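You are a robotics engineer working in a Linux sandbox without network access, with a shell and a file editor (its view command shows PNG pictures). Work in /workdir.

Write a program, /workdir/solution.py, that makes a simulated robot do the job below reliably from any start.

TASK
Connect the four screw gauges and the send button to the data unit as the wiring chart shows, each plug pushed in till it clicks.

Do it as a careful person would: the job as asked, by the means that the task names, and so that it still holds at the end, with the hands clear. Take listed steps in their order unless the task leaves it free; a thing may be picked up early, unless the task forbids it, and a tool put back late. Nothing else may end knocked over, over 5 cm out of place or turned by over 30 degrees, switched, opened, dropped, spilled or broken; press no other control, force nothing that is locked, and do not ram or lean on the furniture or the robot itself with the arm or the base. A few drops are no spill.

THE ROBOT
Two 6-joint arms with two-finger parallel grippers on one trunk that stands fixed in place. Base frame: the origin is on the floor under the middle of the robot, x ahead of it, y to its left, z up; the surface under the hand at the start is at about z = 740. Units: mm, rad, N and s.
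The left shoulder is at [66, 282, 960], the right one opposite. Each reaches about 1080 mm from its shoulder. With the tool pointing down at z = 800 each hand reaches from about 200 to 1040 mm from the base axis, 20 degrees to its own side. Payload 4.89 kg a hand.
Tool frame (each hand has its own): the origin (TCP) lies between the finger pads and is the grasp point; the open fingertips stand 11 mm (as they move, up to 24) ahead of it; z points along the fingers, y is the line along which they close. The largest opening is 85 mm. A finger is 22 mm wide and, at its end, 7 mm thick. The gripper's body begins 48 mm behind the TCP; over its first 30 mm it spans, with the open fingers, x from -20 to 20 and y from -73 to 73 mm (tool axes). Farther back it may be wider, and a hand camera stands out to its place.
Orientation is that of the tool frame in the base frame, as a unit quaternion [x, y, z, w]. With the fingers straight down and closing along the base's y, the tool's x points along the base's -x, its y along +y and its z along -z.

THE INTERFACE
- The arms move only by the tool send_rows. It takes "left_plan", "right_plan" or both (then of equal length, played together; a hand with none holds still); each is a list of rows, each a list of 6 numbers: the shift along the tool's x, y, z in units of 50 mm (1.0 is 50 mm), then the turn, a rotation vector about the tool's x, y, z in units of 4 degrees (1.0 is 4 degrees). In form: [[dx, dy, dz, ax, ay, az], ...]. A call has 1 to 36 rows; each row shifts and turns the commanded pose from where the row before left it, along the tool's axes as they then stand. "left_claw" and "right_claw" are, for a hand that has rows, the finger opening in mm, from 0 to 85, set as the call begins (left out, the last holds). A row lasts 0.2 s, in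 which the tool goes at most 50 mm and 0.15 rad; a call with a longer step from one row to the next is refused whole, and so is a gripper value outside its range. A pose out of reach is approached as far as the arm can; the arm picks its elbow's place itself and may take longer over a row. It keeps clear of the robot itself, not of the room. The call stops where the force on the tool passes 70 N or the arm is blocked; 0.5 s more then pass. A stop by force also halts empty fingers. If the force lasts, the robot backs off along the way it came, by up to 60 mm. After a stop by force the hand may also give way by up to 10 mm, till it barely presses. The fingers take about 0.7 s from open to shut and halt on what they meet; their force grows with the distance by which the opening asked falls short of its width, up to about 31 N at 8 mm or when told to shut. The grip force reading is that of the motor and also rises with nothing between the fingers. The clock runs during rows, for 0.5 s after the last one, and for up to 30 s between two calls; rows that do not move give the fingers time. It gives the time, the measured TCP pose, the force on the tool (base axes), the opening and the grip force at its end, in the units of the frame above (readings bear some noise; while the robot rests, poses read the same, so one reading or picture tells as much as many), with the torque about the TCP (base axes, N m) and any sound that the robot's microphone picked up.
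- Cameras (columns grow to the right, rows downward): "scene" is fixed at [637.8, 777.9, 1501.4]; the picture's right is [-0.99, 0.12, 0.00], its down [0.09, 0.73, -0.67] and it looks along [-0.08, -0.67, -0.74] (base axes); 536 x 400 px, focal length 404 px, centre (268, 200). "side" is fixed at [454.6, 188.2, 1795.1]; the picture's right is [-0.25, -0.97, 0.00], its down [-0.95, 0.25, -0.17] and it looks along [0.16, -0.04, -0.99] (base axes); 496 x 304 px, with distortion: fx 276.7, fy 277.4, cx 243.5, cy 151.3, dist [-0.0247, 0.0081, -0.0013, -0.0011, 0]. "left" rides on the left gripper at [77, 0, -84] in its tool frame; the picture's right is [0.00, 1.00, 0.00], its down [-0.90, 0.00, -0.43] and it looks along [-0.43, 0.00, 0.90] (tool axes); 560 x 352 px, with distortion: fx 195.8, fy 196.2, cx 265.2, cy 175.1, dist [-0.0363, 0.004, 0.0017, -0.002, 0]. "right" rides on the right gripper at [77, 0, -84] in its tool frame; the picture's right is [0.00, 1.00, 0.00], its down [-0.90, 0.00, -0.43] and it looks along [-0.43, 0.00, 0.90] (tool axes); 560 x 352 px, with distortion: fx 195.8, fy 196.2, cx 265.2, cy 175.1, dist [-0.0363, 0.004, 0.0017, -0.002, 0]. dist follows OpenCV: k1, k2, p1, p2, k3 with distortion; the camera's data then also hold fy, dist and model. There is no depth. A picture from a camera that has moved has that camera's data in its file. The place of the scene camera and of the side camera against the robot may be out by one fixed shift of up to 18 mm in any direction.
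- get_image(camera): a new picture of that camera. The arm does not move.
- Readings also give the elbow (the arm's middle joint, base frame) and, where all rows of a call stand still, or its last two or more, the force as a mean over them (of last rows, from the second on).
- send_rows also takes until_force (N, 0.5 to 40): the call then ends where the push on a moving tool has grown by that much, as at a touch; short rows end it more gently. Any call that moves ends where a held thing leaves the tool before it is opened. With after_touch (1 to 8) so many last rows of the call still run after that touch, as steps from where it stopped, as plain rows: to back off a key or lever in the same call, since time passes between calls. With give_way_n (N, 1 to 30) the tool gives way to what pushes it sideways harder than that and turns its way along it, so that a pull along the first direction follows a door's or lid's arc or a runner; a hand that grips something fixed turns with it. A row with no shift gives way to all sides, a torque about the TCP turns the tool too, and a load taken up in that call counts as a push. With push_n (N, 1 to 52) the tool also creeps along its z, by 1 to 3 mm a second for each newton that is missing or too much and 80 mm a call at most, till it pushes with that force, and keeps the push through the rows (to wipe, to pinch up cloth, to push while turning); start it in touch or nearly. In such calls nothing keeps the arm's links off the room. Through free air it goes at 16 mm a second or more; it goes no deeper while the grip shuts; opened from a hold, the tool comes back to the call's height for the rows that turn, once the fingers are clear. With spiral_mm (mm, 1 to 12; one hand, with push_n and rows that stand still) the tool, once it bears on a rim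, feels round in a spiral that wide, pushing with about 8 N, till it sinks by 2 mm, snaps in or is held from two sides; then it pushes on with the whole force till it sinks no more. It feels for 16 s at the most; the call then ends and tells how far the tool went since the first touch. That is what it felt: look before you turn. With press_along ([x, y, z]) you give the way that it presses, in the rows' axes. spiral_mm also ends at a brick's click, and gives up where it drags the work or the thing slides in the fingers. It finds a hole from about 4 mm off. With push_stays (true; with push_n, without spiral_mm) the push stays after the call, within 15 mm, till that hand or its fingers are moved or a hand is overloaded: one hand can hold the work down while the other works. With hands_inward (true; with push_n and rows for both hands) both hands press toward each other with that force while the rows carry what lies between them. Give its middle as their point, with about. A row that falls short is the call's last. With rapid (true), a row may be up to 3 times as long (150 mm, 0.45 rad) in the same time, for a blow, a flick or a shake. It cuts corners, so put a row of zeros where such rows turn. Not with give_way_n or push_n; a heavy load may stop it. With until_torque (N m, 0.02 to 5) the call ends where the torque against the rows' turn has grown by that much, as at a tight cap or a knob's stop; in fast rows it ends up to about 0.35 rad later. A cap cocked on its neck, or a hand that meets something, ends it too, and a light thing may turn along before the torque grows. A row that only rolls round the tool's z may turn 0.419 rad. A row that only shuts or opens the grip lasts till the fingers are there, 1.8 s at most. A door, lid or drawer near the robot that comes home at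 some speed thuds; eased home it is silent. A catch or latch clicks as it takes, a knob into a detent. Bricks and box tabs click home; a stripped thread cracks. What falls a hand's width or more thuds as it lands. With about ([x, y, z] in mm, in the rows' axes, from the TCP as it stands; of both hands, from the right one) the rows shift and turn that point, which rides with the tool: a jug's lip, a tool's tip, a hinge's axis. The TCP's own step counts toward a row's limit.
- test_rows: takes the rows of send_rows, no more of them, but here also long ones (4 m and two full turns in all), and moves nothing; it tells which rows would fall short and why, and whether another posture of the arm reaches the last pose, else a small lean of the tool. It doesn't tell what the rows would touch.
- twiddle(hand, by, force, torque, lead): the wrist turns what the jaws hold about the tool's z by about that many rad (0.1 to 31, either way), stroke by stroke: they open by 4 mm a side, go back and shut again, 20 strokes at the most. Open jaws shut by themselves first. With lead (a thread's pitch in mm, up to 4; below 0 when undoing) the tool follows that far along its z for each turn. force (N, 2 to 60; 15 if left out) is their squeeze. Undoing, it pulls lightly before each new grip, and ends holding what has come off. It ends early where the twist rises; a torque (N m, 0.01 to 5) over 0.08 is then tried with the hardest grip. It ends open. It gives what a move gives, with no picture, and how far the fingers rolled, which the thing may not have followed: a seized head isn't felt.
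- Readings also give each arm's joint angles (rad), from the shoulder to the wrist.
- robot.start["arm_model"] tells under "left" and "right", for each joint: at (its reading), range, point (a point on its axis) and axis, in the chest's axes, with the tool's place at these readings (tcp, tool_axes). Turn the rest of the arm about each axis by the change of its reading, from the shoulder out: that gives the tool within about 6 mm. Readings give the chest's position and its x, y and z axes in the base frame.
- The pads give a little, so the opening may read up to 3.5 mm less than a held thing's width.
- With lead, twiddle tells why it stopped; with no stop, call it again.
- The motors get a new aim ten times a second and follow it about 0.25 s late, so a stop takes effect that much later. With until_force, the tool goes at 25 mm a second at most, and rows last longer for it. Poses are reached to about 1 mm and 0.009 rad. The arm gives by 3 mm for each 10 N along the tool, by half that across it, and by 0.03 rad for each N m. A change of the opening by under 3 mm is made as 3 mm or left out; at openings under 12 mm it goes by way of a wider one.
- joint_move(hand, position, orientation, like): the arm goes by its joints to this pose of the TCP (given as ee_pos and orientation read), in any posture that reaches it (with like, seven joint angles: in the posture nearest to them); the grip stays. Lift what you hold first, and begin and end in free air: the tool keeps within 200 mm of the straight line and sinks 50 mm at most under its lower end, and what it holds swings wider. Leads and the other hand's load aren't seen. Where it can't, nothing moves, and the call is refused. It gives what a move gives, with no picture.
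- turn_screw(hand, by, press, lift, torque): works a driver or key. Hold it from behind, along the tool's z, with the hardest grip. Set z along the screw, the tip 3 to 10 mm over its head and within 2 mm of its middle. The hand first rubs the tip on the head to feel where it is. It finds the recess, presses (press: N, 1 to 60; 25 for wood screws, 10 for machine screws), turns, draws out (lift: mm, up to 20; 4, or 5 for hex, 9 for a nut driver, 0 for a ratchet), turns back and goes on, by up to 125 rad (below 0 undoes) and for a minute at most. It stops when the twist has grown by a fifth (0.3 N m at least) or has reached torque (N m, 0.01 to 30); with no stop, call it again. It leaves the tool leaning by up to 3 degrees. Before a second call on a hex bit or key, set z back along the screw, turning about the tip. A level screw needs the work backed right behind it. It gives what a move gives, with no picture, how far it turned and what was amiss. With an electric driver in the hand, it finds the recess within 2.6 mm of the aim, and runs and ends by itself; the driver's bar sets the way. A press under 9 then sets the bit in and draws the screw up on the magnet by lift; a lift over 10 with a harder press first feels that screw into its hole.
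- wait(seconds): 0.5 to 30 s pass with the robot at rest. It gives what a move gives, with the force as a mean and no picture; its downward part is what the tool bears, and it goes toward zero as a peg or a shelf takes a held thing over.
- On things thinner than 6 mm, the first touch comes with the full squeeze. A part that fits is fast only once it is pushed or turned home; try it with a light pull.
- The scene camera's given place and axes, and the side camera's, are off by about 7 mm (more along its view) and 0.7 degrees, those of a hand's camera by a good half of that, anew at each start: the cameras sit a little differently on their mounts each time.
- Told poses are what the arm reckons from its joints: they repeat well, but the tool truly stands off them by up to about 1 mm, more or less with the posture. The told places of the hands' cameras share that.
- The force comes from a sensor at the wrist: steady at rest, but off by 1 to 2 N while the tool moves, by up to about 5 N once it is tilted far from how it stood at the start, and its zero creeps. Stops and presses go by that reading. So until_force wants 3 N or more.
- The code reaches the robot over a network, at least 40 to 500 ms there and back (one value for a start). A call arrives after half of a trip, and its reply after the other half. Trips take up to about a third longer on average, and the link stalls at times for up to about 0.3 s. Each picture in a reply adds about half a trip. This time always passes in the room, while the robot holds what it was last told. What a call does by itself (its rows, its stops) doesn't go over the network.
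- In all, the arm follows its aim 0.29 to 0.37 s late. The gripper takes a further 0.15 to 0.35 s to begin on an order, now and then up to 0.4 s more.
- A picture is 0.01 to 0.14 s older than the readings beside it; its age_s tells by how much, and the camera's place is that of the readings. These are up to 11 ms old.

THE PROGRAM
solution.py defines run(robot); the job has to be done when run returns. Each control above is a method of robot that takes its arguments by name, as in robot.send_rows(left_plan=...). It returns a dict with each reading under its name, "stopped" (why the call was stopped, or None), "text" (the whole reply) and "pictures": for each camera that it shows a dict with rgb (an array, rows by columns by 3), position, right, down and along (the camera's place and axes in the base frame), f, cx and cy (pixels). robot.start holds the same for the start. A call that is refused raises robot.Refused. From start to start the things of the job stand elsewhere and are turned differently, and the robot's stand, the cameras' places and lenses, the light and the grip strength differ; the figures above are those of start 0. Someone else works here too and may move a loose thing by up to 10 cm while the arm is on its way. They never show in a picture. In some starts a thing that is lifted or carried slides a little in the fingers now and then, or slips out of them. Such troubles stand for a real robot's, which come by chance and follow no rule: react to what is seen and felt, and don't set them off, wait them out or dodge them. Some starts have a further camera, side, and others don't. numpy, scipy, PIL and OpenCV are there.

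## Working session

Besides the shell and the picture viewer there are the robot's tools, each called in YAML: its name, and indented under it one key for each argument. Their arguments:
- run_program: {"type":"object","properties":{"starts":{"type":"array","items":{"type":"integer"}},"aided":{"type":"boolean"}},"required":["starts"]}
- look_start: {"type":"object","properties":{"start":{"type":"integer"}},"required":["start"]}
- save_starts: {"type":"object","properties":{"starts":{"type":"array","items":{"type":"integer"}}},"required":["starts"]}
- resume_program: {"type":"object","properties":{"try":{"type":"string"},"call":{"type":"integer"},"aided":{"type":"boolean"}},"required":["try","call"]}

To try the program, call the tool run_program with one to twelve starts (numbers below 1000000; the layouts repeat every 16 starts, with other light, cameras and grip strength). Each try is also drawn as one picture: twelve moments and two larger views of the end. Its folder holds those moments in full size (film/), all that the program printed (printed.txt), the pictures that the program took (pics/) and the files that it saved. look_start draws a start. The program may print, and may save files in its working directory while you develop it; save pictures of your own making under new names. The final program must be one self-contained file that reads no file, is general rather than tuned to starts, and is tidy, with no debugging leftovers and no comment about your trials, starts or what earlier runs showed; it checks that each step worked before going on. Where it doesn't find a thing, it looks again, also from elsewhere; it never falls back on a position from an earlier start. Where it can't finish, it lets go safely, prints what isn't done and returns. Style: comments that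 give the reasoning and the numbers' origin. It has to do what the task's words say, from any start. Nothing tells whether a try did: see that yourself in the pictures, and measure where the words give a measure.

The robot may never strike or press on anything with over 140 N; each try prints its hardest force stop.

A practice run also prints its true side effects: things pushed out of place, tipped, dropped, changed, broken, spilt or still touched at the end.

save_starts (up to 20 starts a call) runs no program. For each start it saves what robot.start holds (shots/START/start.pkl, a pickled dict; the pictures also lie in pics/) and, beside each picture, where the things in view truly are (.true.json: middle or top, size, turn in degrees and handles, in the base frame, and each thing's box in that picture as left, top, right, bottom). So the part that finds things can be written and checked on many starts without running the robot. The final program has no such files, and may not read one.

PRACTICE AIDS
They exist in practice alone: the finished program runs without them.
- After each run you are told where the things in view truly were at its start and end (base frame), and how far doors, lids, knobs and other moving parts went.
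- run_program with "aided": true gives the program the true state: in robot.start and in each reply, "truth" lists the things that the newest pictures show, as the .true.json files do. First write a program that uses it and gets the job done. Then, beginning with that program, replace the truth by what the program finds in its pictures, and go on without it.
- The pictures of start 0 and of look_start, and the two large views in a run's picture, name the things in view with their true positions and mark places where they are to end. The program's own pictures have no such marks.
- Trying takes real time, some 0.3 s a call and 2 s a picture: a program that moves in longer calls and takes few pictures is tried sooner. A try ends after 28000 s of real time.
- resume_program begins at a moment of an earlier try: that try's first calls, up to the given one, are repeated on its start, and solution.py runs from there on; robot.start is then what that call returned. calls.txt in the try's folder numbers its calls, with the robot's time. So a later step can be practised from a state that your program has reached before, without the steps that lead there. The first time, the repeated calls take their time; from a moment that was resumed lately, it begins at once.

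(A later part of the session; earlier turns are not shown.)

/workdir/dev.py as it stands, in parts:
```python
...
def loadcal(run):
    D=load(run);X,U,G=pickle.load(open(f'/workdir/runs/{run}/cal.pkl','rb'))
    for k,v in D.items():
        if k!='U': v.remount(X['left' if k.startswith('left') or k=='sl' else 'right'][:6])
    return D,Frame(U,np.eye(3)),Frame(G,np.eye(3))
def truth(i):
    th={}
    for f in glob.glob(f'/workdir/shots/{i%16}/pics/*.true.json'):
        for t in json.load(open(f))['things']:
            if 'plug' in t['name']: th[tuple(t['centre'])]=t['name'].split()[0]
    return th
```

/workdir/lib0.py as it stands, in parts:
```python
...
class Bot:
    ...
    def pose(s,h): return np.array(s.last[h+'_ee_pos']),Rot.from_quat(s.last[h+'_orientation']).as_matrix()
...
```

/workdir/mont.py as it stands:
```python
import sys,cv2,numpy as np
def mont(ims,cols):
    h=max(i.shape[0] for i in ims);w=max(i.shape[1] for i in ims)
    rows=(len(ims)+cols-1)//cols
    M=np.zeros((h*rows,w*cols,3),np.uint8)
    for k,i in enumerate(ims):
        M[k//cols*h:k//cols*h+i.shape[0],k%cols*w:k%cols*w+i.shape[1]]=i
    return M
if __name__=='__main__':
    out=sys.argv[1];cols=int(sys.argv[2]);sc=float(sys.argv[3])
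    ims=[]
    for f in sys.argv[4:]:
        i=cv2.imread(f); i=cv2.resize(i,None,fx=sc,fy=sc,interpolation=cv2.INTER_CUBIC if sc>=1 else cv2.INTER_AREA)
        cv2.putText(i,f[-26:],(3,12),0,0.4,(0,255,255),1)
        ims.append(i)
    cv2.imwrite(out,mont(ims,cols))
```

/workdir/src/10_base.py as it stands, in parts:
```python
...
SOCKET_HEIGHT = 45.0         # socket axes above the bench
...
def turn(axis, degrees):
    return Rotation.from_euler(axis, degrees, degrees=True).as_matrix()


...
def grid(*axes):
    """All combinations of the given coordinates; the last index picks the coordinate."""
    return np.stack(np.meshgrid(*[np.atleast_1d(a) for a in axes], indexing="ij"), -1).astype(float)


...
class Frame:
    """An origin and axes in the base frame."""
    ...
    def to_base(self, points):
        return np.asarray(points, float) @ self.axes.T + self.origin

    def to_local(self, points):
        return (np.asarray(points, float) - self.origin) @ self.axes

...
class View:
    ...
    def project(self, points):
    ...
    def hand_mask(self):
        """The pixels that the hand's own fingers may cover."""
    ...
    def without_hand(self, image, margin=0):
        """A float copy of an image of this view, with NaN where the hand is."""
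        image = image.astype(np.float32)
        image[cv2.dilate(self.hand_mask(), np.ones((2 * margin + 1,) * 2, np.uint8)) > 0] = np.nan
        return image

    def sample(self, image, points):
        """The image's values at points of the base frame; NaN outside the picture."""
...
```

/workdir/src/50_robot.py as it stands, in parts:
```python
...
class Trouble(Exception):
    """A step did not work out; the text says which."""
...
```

View /workdir/v/a.png

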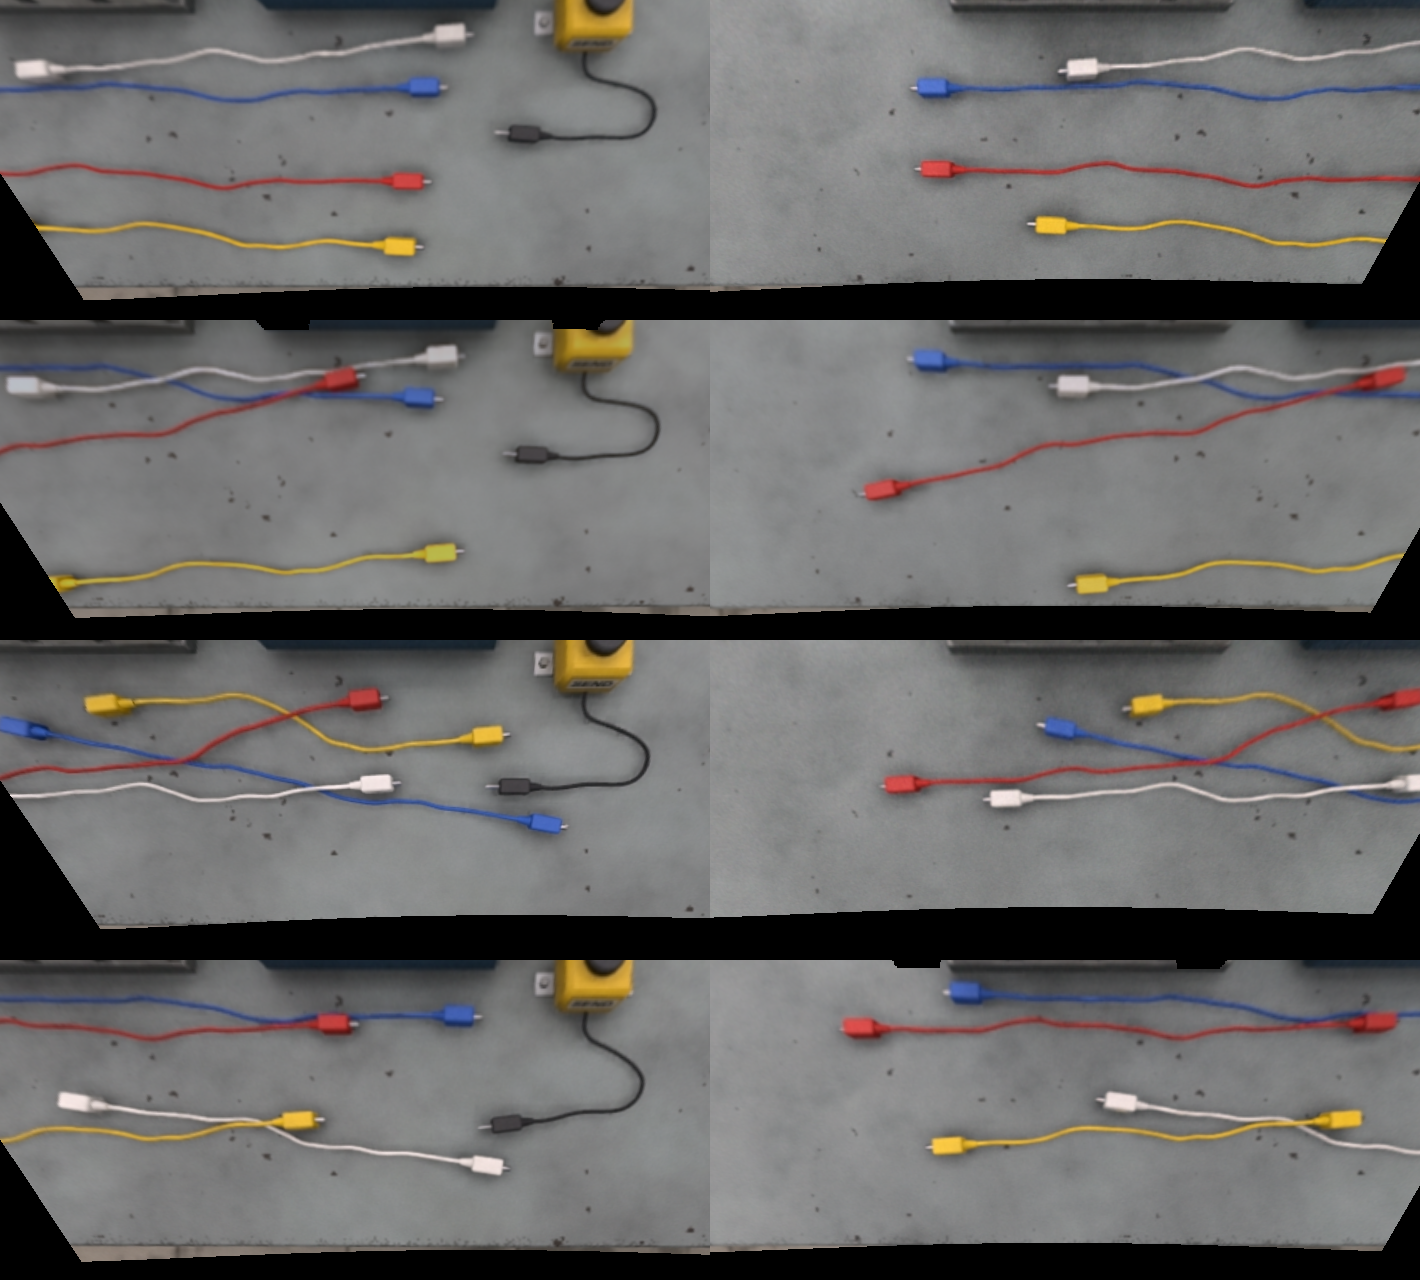

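```bash
cd /workdir; cat > src/40_plugs.py <<'E'


# ---------------------------------------------------------------------------
# Finding plugs
# ---------------------------------------------------------------------------
# A plug's frame has its origin in the middle of the body and x along the pin.
PLUG_HALF = np.array([14.0, 8.0, 8.0])
CORD_EXIT = 27.0                     # the sleeve ends this far behind the body's middle
PIN = {colour: 14.0 if colour == "black" else 10.0 for colour in COLOURS}


def circle(x, radius):
    angles = np.arange(10) * np.pi / 5
    return np.column_stack([np.full(10, x), radius * np.cos(angles), radius * np.sin(angles)])


# Convex pieces of a plug: the body with its rounded corners, the sleeve, the cord's first bit.
PLUG_PIECES = (np.concatenate([grid(*[[-h, h] for h in PLUG_HALF - 1.5 * (1 - np.eye(3)[k])]).reshape(-1, 3)
                               for k in range(3)]),
               np.concatenate([circle(-14, 5.0), circle(-CORD_EXIT, 3.0)]),
               np.concatenate([circle(-CORD_EXIT, 2.3), circle(-34, 2.3)]))


def ramp(value, low, high):
    return np.clip((value - low) / (high - low), 0, 1)


def colour_maps(view, unit):
    """For each lead's colour, how far each pixel shows it (0 to 1; NaN on the hand).

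    Exposure and colour cast change from picture to picture, so colours are taken as shares
    of the bench's colour: red 1.5/0.5/0.5, blue 0.6/0.8/1.5, yellow 1.8/1.5/0.5, white 1.4
    to 1.9 in all three, black 0.5.
    """
    bench = unit.to_base(grid(np.arange(-260, -20, 8), np.arange(-300, 600, 8), -SOCKET_HEIGHT))
    seen = view.sample(view.without_hand(view.rgb), bench).reshape(-1, 3)
    seen = seen[np.isfinite(seen).all(axis=1)]
    if len(seen) < 50:
        raise Trouble("the bench is out of view")
    share = view.rgb / np.maximum(np.median(seen, axis=0), 1)
    r, g, b = np.moveaxis(share, 2, 0)
    high, low = share.max(axis=2), share.min(axis=2)
    # White and black are told by brightness, against the bench's own light and shade nearby.
    shade = cv2.medianBlur(np.clip(g * 100, 80, 130).astype(np.uint8), 71) / 100
    neutral = 1 - ramp((high - low) / (high + 0.1), 0.25, 0.4)
    maps = {"red": ramp((r - np.maximum(g, b)) / (high + 0.15), 0.15, 0.5),
            "blue": ramp((b - np.maximum(r, g)) / (high + 0.15), 0.12, 0.36) * ramp(b, 0.55, 0.8),
            "yellow": ramp((np.minimum(r, g) - b) / (high + 0.15), 0.15, 0.5),
            "white": ramp(low / shade, 1.03, 1.3) * neutral,
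            "black": (1 - ramp(high / shade, 0.55, 0.8)) * neutral}
    hand = view.hand_mask() > 0
    return {colour: np.where(hand, np.nan, image).astype(np.float32) for colour, image in maps.items()}


def inside(outline, pixels):
    """How far (px) pixels lie inside the convex outline of some projected points."""
    sides = ConvexHull(outline, qhull_options="QJ").equations
    return -(pixels @ sides[:, :2].T + sides[:, 2]).max(axis=1)


def silhouette(view, frame, pixels, pieces=PLUG_PIECES):
    """How far a plug in that frame covers each pixel, with the lens's soft edge."""
    depth = np.max([inside(view.project(frame.to_base(piece)), pixels) for piece in pieces], axis=0)
    return 0.5 + 0.5 * np.tanh(depth / 1.1)


class Sighting:
    """The pixels round one supposed plug, to which its pose is fitted."""

    def __init__(self, view, maps, colour, middle, reach=36.0):
        self.view = view
        box = view.project(middle + grid([-reach, reach], [-reach, reach], [-10, 10]).reshape(-1, 3))
        size = view.rgb.shape[1::-1]
        low, high = np.clip(box.min(axis=0), 0, size).astype(int), np.clip(box.max(axis=0), 0, size).astype(int)
        pixels = grid(np.arange(low[0], high[0]), np.arange(low[1], high[1])).reshape(-1, 2)
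        ray = middle - view.camera.origin
        pixels = pixels[np.linalg.norm(pixels - view.project(middle), axis=1)
                        < 1.15 * reach * view.focal[0] / (ray @ view.camera.axes[:, 2])]
        columns, rows = pixels.T.astype(int)
        self.shown = maps[colour][rows, columns]
        # Shadows pass for black, so black does not count as something that hides a plug.
        self.foreign = np.max([maps[c][rows, columns] for c in COLOURS if c not in (colour, "black")], axis=0)
        seen = np.isfinite(self.shown)
        self.pixels, self.shown, self.foreign = pixels[seen], self.shown[seen], self.foreign[seen]

    def misfit(self, frame):
        # Where another lead shows, the plug may well lie under it.
        return (silhouette(self.view, frame, self.pixels) - self.shown) * (1 - self.foreign)

    def fit(self, pose, start, spread):
        """The values near start for which the frame pose(values) fits best."""
        start = np.array(start, float)
        return least_squares(lambda x: np.r_[self.misfit(pose(x)), (x - start) / spread], start,
                             x_scale=spread, diff_step=None, max_nfev=25, ftol=1e-4).x

    def quality(self, frame):
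        """The overlap (0 to 1) of the body with the colour on it and closely round it."""
        depth = inside(self.view.project(frame.to_base(PLUG_PIECES[0])), self.pixels)
        per_mm = self.view.focal[0] / self.view.camera.to_local(frame.origin)[2]
        weight = (depth > -6 * per_mm) * (1 - self.foreign)
        model = silhouette(self.view, frame, self.pixels)
        either = max((weight * np.maximum(model, self.shown)).sum(), 300 * per_mm ** 2)
        return (weight * np.minimum(model, self.shown)).sum() / either


class Plug:
    """A loose plug as seen on the bench."""

    def __init__(self, colour, frame, quality=1.0, distance=0.0):
        self.colour, self.frame, self.quality, self.distance = colour, frame, quality, distance


def lying(x, y, yaw, bench):
    return Frame([x, y, bench + PLUG_HALF[2]], turn("z", yaw))


def fit_lying_plug(view, maps, colour, middle, bench, headings):
    """The plug that lies near middle, tried from each of the rough headings."""
    sighting = Sighting(view, maps, colour, middle)
    if len(sighting.pixels) < 100:
        return Plug(colour, lying(*middle[:2], 0, bench), 0.0)

    def cost(values):
        return (sighting.misfit(lying(*values, bench)) ** 2).sum()

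    starts = sorted(([*middle[:2], heading] for heading in headings), key=cost)
    # The body alone looks the same from both ends; only the sleeve tells them apart.
    opposite = [start for start in starts if np.cos(np.radians(start[2] - starts[0][2])) < -0.8]
    fits = [sighting.fit(lambda v: lying(*v, bench), start, [10, 10, 40]) for start in starts[:1] + opposite[:1]]
    frame = lying(*min(fits, key=cost), bench)
    return Plug(colour, frame, sighting.quality(frame), np.linalg.norm(frame.origin - view.camera.origin))


# The part of the bench that is searched, in the unit's frame; the bench ends 290 mm before the unit.
BENCH_GRID = grid(np.arange(-300, 120, 2.0), np.arange(-440, 780, 2.0), 0)[:, :, 0]


def find_plugs(view, maps, unit, free):
    """The plugs that lie where free(points) holds: patches of colour thicker than a cord."""
    bench = unit.origin[2] - SOCKET_HEIGHT
    points = unit.to_base(BENCH_GRID + [0, 0, PLUG_HALF[2] - SOCKET_HEIGHT])
    usable = free(points) & (np.linalg.norm(points - view.camera.origin, axis=-1) < 470)
    disc = (np.hypot(*np.mgrid[-5:6, -5:6]) < 4.6).astype(np.float32)
    plugs = []
    for colour in COLOURS:
        top = np.nan_to_num(view.sample(maps[colour], points))
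        thickness = cv2.GaussianBlur(cv2.filter2D(top, -1, disc / disc.sum()), (0, 0), 1.5)
        peaks = (thickness == ndimage.maximum_filter(thickness, 15)) & (thickness > 0.42) & usable
        # Anything that fills 44 mm square is bigger than a plug.
        peaks &= cv2.blur(top, (22, 22)) < 0.62
        for middle in points[peaks][np.argsort(-thickness[peaks])[:6]]:
            plugs.append(fit_lying_plug(view, maps, colour, middle, bench, range(0, 360, 20)))
    return plugs
E
cat > t_plug.py <<'E'
from dev import *
ims=[]
for r in (0,5,13,15):
    D,U,G=loadcal(f'009_start{r}');T=truth(r)
    for k in ('sr','sl'):
        v=D[k];t=time.time();m=colour_maps(v,U)
        free=lambda P:(U.to_local(P)[...,0]<-8)
        P=find_plugs(v,m,U,free);o=[]
        for p in P:
            c=p.frame.to_base([0 if p.colour=='black' else -2,0,0])
            e=min([c-np.array(k) for k,n in T.items() if n==p.colour],key=np.linalg.norm)
            o.append(f'{p.colour[:3]} q{p.quality:.2f} e({e[0]:.1f},{e[1]:.1f}) {p.frame.yaw:.0f}')
        print(r,k,round(time.time()-t,1),' | '.join(o))
        if r in(5,13):
            im=np.zeros_like(v.rgb)
            for c,col in zip(COLOURS,[(0,0,255),(255,80,0),(0,255,255),(255,255,255),(0,140,0)]): im+=np.nan_to_num(m[c])[...,None]*col
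            ims.append(cv2.resize(im.clip(0,255).astype(np.uint8)[:260],None,fx=1.6,fy=1.6))
cv2.imwrite('v/a.png',mont(ims,2))
E
python3 t_plug.py
```

```text
0 sr 1.4 red q0.88 e(-1.2,-0.6) -91 | blu q0.86 e(-1.0,-0.0) -88 | yel q0.92 e(-0.8,-0.5) -93 | whi q0.73 e(0.9,-0.8) -81 | whi q0.45 e(-18.4,77.4) -92 | whi q0.35 e(14.8,-104.3) 103 | bla q0.79 e(-2.2,-2.2) 86 | bla q0.61 e(74.7,-59.4) 40
0 sl 0.7 red q0.89 e(-0.2,-2.1) 89 | blu q0.88 e(0.1,-2.3) 90 | yel q0.91 e(0.1,-2.6) 88 | whi q0.75 e(2.8,-2.6) 91
5 sr 1.6 red q0.86 e(0.7,2.3) -76 | blu q0.82 e(0.8,1.6) -92 | yel q0.92 e(0.3,1.5) -85 | whi q0.71 e(2.8,1.9) -80 | whi q0.39 e(17.0,-109.3) 102 | whi q0.40 e(20.3,-189.0) -85 | bla q0.83 e(-0.5,-0.1) 86 | bla q0.57 e(77.7,-48.4) 39
5 sl 0.9 red q0.90 e(0.8,1.2) 102 | blu q0.85 e(1.4,1.7) 86 | yel q0.89 e(0.9,-0.0) 96 | whi q0.80 e(2.0,0.2) 87 | whi q0.42 e(20.5,-195.0) 65
13 sr 1.2 red q0.89 e(1.1,-0.6) -81 | blu q0.91 e(0.9,-0.8) -100 | yel q0.87 e(1.8,-4.3) 97 | yel q0.88 e(1.4,-1.3) -83 | whi q0.82 e(1.9,-0.2) -85 | bla q0.77 e(0.9,-2.1) 89 | bla q0.53 e(90.6,-67.6) 34
13 sl 0.6 red q0.91 e(-0.2,-1.0) 94 | blu q0.88 e(1.0,-0.8) 78 | yel q0.89 e(1.6,-1.5) 97 | whi q0.83 e(1.0,-0.7) 92
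15 sr 1.4 red q0.87 e(-1.1,-0.6) -88 | blu q0.84 e(0.0,-0.5) -90 | yel q0.89 e(-0.4,0.5) -86 | whi q0.85 e(-0.2,-1.6) -98 | whi q0.40 e(183.1,-68.7) 101 | whi q0.44 e(111.1,-162.9) 69 | bla q0.83 e(-1.1,-2.1) 96 | bla q0.59 e(104.2,-76.2) 35
15 sl 0.8 red q0.89 e(1.1,-0.0) 90 | red q0.87 e(0.2,0.3) -88 | blu q0.87 e(1.8,-0.2) 86 | yel q0.90 e(0.5,0.6) -86 | yel q0.92 e(-0.1,-0.5) 94 | whi q0.82 e(0.8,-1.4) 80
```

View /workdir/v/a.png

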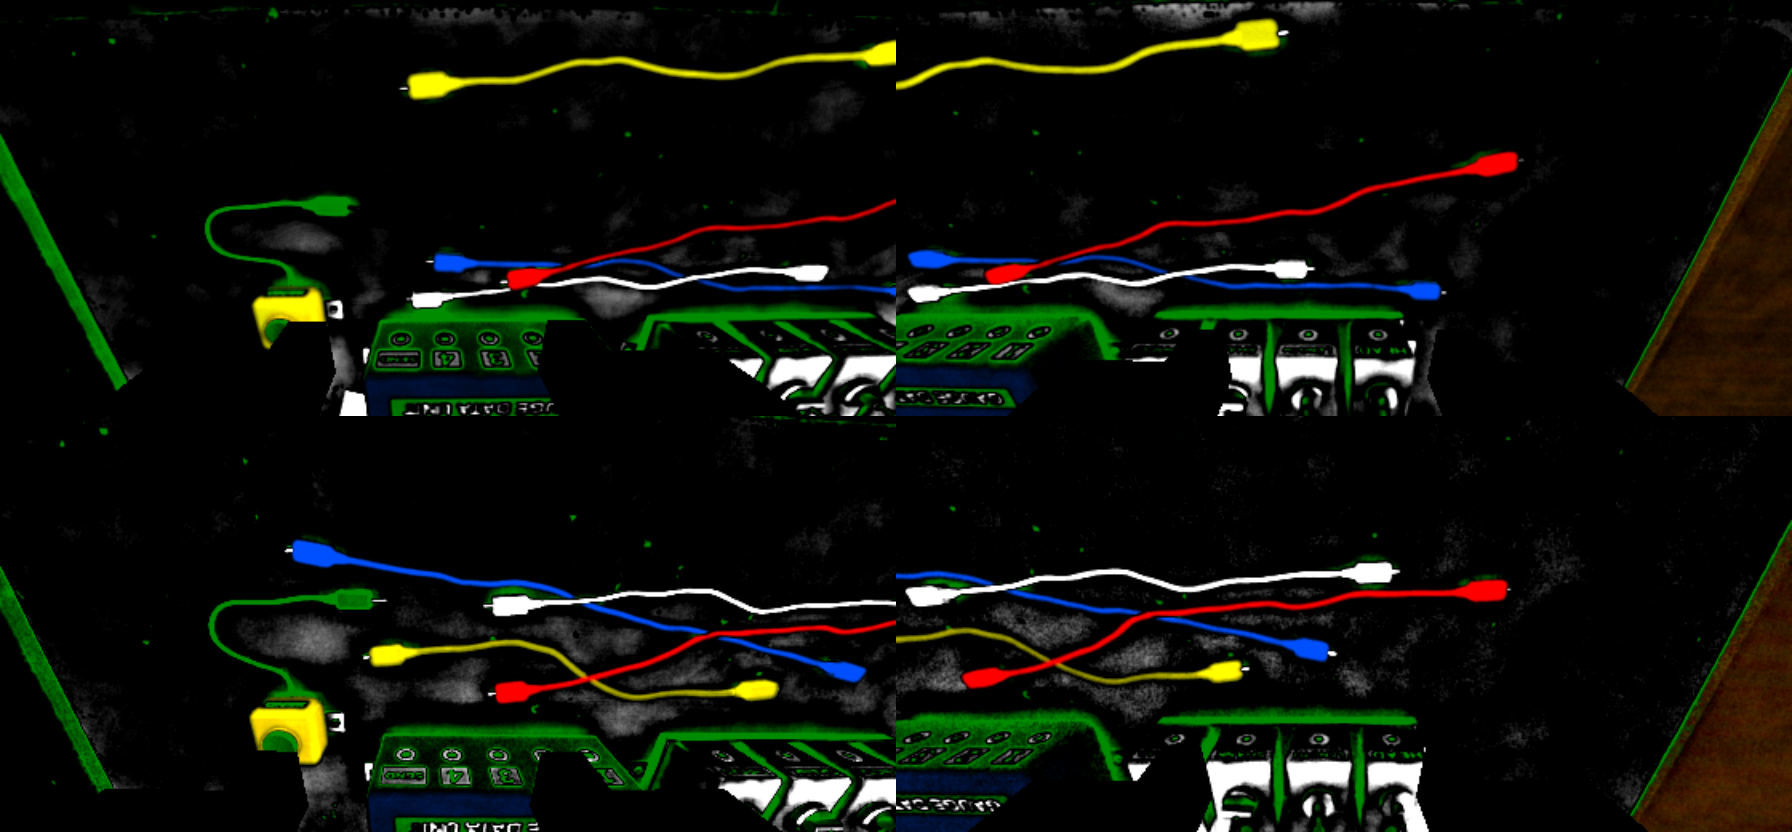

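```bash
cd /workdir && ls && wc -l src/*.py && cat src/10_base.py src/20_fixtures.py src/22_sockets.py
```

```text
collect.py
dev.py
geo.py
lib0.py
mont.py
pics
runs
shots
solution.py
src
start0
t_cal.py
t_chart.py
t_plug.py
v
  131 src/10_base.py
   44 src/20_fixtures.py
   55 src/22_sockets.py
   84 src/30_chart.py
  153 src/40_plugs.py
   77 src/50_robot.py
  544 total
import itertools

import cv2
import numpy as np
from scipy import ndimage
from scipy.optimize import least_squares, linear_sum_assignment
from scipy.spatial import ConvexHull
from scipy.spatial.transform import Rotation

# ---------------------------------------------------------------------------
# Sizes of the things (mm), measured by triangulation from the hand cameras
# ---------------------------------------------------------------------------
NOMINAL_BENCH = 740.0        # from the robot's description; refined when calibrating
SOCKET_HEIGHT = 45.0         # socket axes above the bench
UNIT_PITCH = 44.0            # between the data unit's five sockets
GAUGE_PITCH = 70.0           # between the four gauges' sockets

HANDS = ("left", "right")
UP = np.array([0.0, 0.0, 1.0])


def turn(axis, degrees):
    return Rotation.from_euler(axis, degrees, degrees=True).as_matrix()


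def tool_axes(yaw=0.0, pitch=0.0, roll=0.0):
    """Fingers down, camera behind them looking along the heading yaw.

    pitch swings the fingertips forward; roll leans the hand about the heading.
    """
    return turn("z", yaw) @ turn("x", roll) @ turn("y", -pitch) @ np.diag([-1.0, 1.0, -1.0])


def grid(*axes):
    """All combinations of the given coordinates; the last index picks the coordinate."""
    return np.stack(np.meshgrid(*[np.atleast_1d(a) for a in axes], indexing="ij"), -1).astype(float)


def correlation(samples, pattern):
    """Normalised correlation along the last axis; unseen samples (NaN) lower the score."""
    seen = np.isfinite(samples)
    count = np.maximum(seen.sum(-1, keepdims=True), 1)
    a = np.where(seen, samples, 0.0)
    b = seen * pattern
    a = (a - a.sum(-1, keepdims=True) / count) * seen
    b = (b - b.sum(-1, keepdims=True) / count) * seen
    score = (a * b).sum(-1) / np.sqrt((a * a).sum(-1) * (b * b).sum(-1) + 1e-6)
    return score * np.sqrt(seen.mean(-1))


class Frame:
    """An origin and axes in the base frame."""

    def __init__(self, origin, axes):
        self.origin, self.axes = np.array(origin, float), np.array(axes, float)

    def to_base(self, points):
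        return np.asarray(points, float) @ self.axes.T + self.origin

    def to_local(self, points):
        return (np.asarray(points, float) - self.origin) @ self.axes

    @property
    def yaw(self):
        return np.degrees(np.arctan2(self.axes[1, 0], self.axes[0, 0]))


class View:
    """One picture of a hand camera, with the geometry to measure in it."""

    def __init__(self, picture, tool, opening, mount):
        self.rgb = np.asarray(picture["rgb"], np.float32)
        self.tool, self.opening = tool, opening
        self.focal = np.array([picture["f"], picture.get("fy", picture["f"])])
        self.centre = np.array([picture["cx"], picture["cy"]])
        self.dist = np.asarray(picture.get("dist", np.zeros(5)), float)
        axes = np.column_stack([picture["right"], picture["down"], picture["along"]])
        self.told = Frame(picture["position"], Rotation.from_matrix(axes).as_matrix())
        self.remount(mount)

    def remount(self, mount):
        """Apply the camera's offset (mm, rad) from its told place."""
        self.camera = Frame(self.told.to_base(mount[:3]),
                            self.told.axes @ Rotation.from_rotvec(mount[3:]).as_matrix())

    def project(self, points):
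        local = self.camera.to_local(points)
        depth = np.maximum(local[..., 2], 1e-3)
        # The lens model folds back far outside the picture, so such points are held at its rim.
        x, y = np.clip(local[..., 0] / depth, -2.2, 2.2), np.clip(local[..., 1] / depth, -2.2, 2.2)
        k1, k2, p1, p2, k3 = self.dist
        r2 = x * x + y * y
        radial = 1 + r2 * (k1 + r2 * (k2 + r2 * k3))
        u = x * radial + 2 * p1 * x * y + p2 * (r2 + 2 * x * x)
        v = y * radial + p1 * (r2 + 2 * y * y) + 2 * p2 * x * y
        return np.stack([u, v], -1) * self.focal + self.centre

    def hand_mask(self):
        """The pixels that the hand's own fingers may cover."""
        mask = np.zeros(self.rgb.shape[:2], np.uint8)
        inner = self.opening / 2
        tip = fingertip_reach(self.opening)
        for side in (-1, 1):
            pad = grid([-12, 12], side * np.array([inner - 1, inner + 13]), [tip + 1, -20])
            links = grid([-20, 20], side * np.array([inner - 1, inner + 36]), [-16, -45])
            knuckle = grid([-20, 20], side * np.array([inner + 36, 80]), [-30, -70])
            palm = grid([-22, 22], side * np.array([0, 80]), [-46, -70])
            for part in (pad, np.concatenate([links, knuckle]), palm):
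                outline = self.project(self.tool.to_base(part.reshape(-1, 3)))
                cv2.fillConvexPoly(mask, cv2.convexHull(np.round(outline).astype(np.int32)), 1)
        return mask

    def without_hand(self, image, margin=0):
        """A float copy of an image of this view, with NaN where the hand is."""
        image = image.astype(np.float32)
        image[cv2.dilate(self.hand_mask(), np.ones((2 * margin + 1,) * 2, np.uint8)) > 0] = np.nan
        return image

    def sample(self, image, points):
        """The image's values at points of the base frame; NaN outside the picture."""
        pixels = self.project(points).astype(np.float32)
        flat = pixels.reshape(-1, 2)
        width = 1024
        padded = np.resize(flat, (-(-len(flat) // width), width, 2))
        values = cv2.remap(image, padded, None, cv2.INTER_LINEAR, borderValue=[np.nan] * 4)
        return values.reshape(-1, *image.shape[2:])[:len(flat)].reshape(pixels.shape[:-1] + image.shape[2:])


def fingertip_reach(opening):
    """How far the fingertips stand ahead of the TCP: 24 mm shut, 11 mm fully open."""
    return 24.0 - 13.0 * (opening / 85.0) ** 2.4


# ---------------------------------------------------------------------------
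# Finding the data unit, the gauges and their sockets
# ---------------------------------------------------------------------------
# A row of sockets has its own frame: the origin in the middle of the row, x into the
# sockets, y along the row and z up.
UNIT_SOCKETS = grid(0, UNIT_PITCH * np.arange(2, -3, -1), 0).reshape(-1, 3)
GAUGE_SOCKETS = grid(0, GAUGE_PITCH * np.arange(1.5, -2, -1), 0).reshape(-1, 3)


def search_pattern(view, image, points, pattern, frames):
    """The best of many level poses (x, y, z, yaw) of a pattern of brightnesses, and its score."""
    best = (-1.0, None)
    frames = frames.reshape(-1, 4)
    for yaw in np.unique(frames[:, 3]):
        origins = frames[frames[:, 3] == yaw, :3]
        scores = correlation(view.sample(image, origins[:, None] + points @ turn("z", yaw).T), pattern)
        if scores.max() > best[0]:
            best = (scores.max(), np.append(origins[scores.argmax()], yaw))
    return best


def around(pose, spans, steps):
    return grid(*[p + np.arange(-s, s + 1e-6, d) for p, s, d in zip(pose, spans, steps)])


def find_unit(view):
    """The data unit's row of sockets, by its blue face with five rings and five labels."""
    light = [(0, y, z) for y in UNIT_SOCKETS[:, 1] for z in (0, 24, 38)]
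    light += [(-15, y, -SOCKET_HEIGHT) for y in (-90, -45, 0, 45, 90)]       # the bench in front
    light += [(0, y, z - SOCKET_HEIGHT) for y in (-135, 135) for z in (10,)]  # and beside it
    dark = [(0, y, z) for y in UNIT_PITCH * np.arange(-2.5, 3) for z in (-32, -16, 0, 12)]
    dark += [(0, y, 31) for y in UNIT_PITCH * np.arange(-0.5, 3)]
    dark += [(0, y, z) for y in UNIT_SOCKETS[:, 1] for z in (-25, 50)]
    points = np.array(light + dark, float)
    pattern = np.r_[np.ones(len(light)), np.zeros(len(dark))]
    red, blue = view.rgb[..., 0], view.rgb[..., 2]
    image = view.without_hand(cv2.GaussianBlur(np.minimum((red + 5) / (blue + 5), 1.1), (0, 0), 1.0))
    level = NOMINAL_BENCH + SOCKET_HEIGHT
    anywhere = grid(np.arange(500, 1100, 8), np.arange(-500, 500, 6), level, np.arange(-18, 19, 6))
    _, pose = search_pattern(view, image, points, pattern, anywhere)
    score, pose = search_pattern(view, image, points, pattern, around(pose, (12, 9, 0, 6), (2, 1.5, 1, 1)))
    return score, Frame(pose[:3], turn("z", pose[3]))


def ring_template(scale):
    """A socket from the front: a dark hole, a grey collar and a light ring of 19 mm."""
    reach = int(7.5 / scale)
    radius = np.hypot(*np.mgrid[-reach:reach + 1, -reach:reach + 1]) * scale
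    return cv2.GaussianBlur(np.interp(radius, [2.5, 3.5, 4.5, 5.5], [0, 0.45, 0.55, 1]).astype(np.float32),
                            (0, 0), 1.0 / scale)


def peak(scores):
    """The highest score and its (row, column), between the cells by a parabola."""
    at = np.array(np.unravel_index(np.argmax(scores), scores.shape))
    if (at == 0).any() or (at == np.array(scores.shape) - 1).any():
        return 0.0, at
    r, c = at
    lines = (scores[r - 1:r + 2, c], scores[r, c - 1:c + 2])
    return scores[r, c], at + [0.5 * (a - d) / min(a - 2 * b + d, -1e-9) for a, b, d in lines]


def spot_sockets(view, row, sockets, slack):
    """{index: pixel} of the sockets that show within slack mm of where the row puts them."""
    scale = 0.5
    template = ring_template(scale)
    image = view.without_hand(view.rgb[..., 1])
    reach = int(slack / scale) + len(template) // 2
    steps = np.arange(-reach, reach + 1) * scale
    found = {}
    for index, socket in enumerate(sockets):
        sight = row.to_base(socket) - view.camera.origin
        distance = np.linalg.norm(sight)
        # Far or grazing views leave too few pixels on the hole.
        if (sight @ row.axes[:, 0]) / distance ** 2 * view.focal[0] < 0.3:
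            continue
        patch = view.sample(image, row.to_base(socket + grid(0, steps, steps)[0]))
        if np.isnan(patch).any():
            continue
        score, at = peak(cv2.matchTemplate(patch, template, cv2.TM_CCOEFF_NORMED))
        if score > 0.7:
            y, z = (at + len(template) // 2 - reach) * scale
            found[index] = view.project(row.to_base(socket + [0, y, z]))
    return found


def find_gauges(view, unit):
    """The gauges' row of sockets, by four dark holes in light rings, somewhere beside the unit."""
    circle = np.array([(0, np.cos(a), np.sin(a)) for a in np.arange(8) * np.pi / 4])
    spots = np.concatenate([1.0 * circle[::2], 7.5 * circle])
    points = (GAUGE_SOCKETS[:, None] + spots).reshape(-1, 3)
    pattern = np.tile(np.r_[np.zeros(4), np.ones(8)], len(GAUGE_SOCKETS))
    image = view.without_hand(cv2.GaussianBlur(view.rgb[..., 1], (0, 0), 0.8))
    guess = np.append(unit.to_base([0, 330, 0]), unit.yaw)
    _, pose = search_pattern(view, image, points, pattern, around(guess, (40, 120, 0, 8), (2.5, 2.5, 1, 2)))
    score, pose = search_pattern(view, image, points, pattern, around(pose, (4, 4, 0, 2), (1, 1, 1, 0.5)))
    return score, Frame(pose[:3], turn("z", pose[3]))
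```

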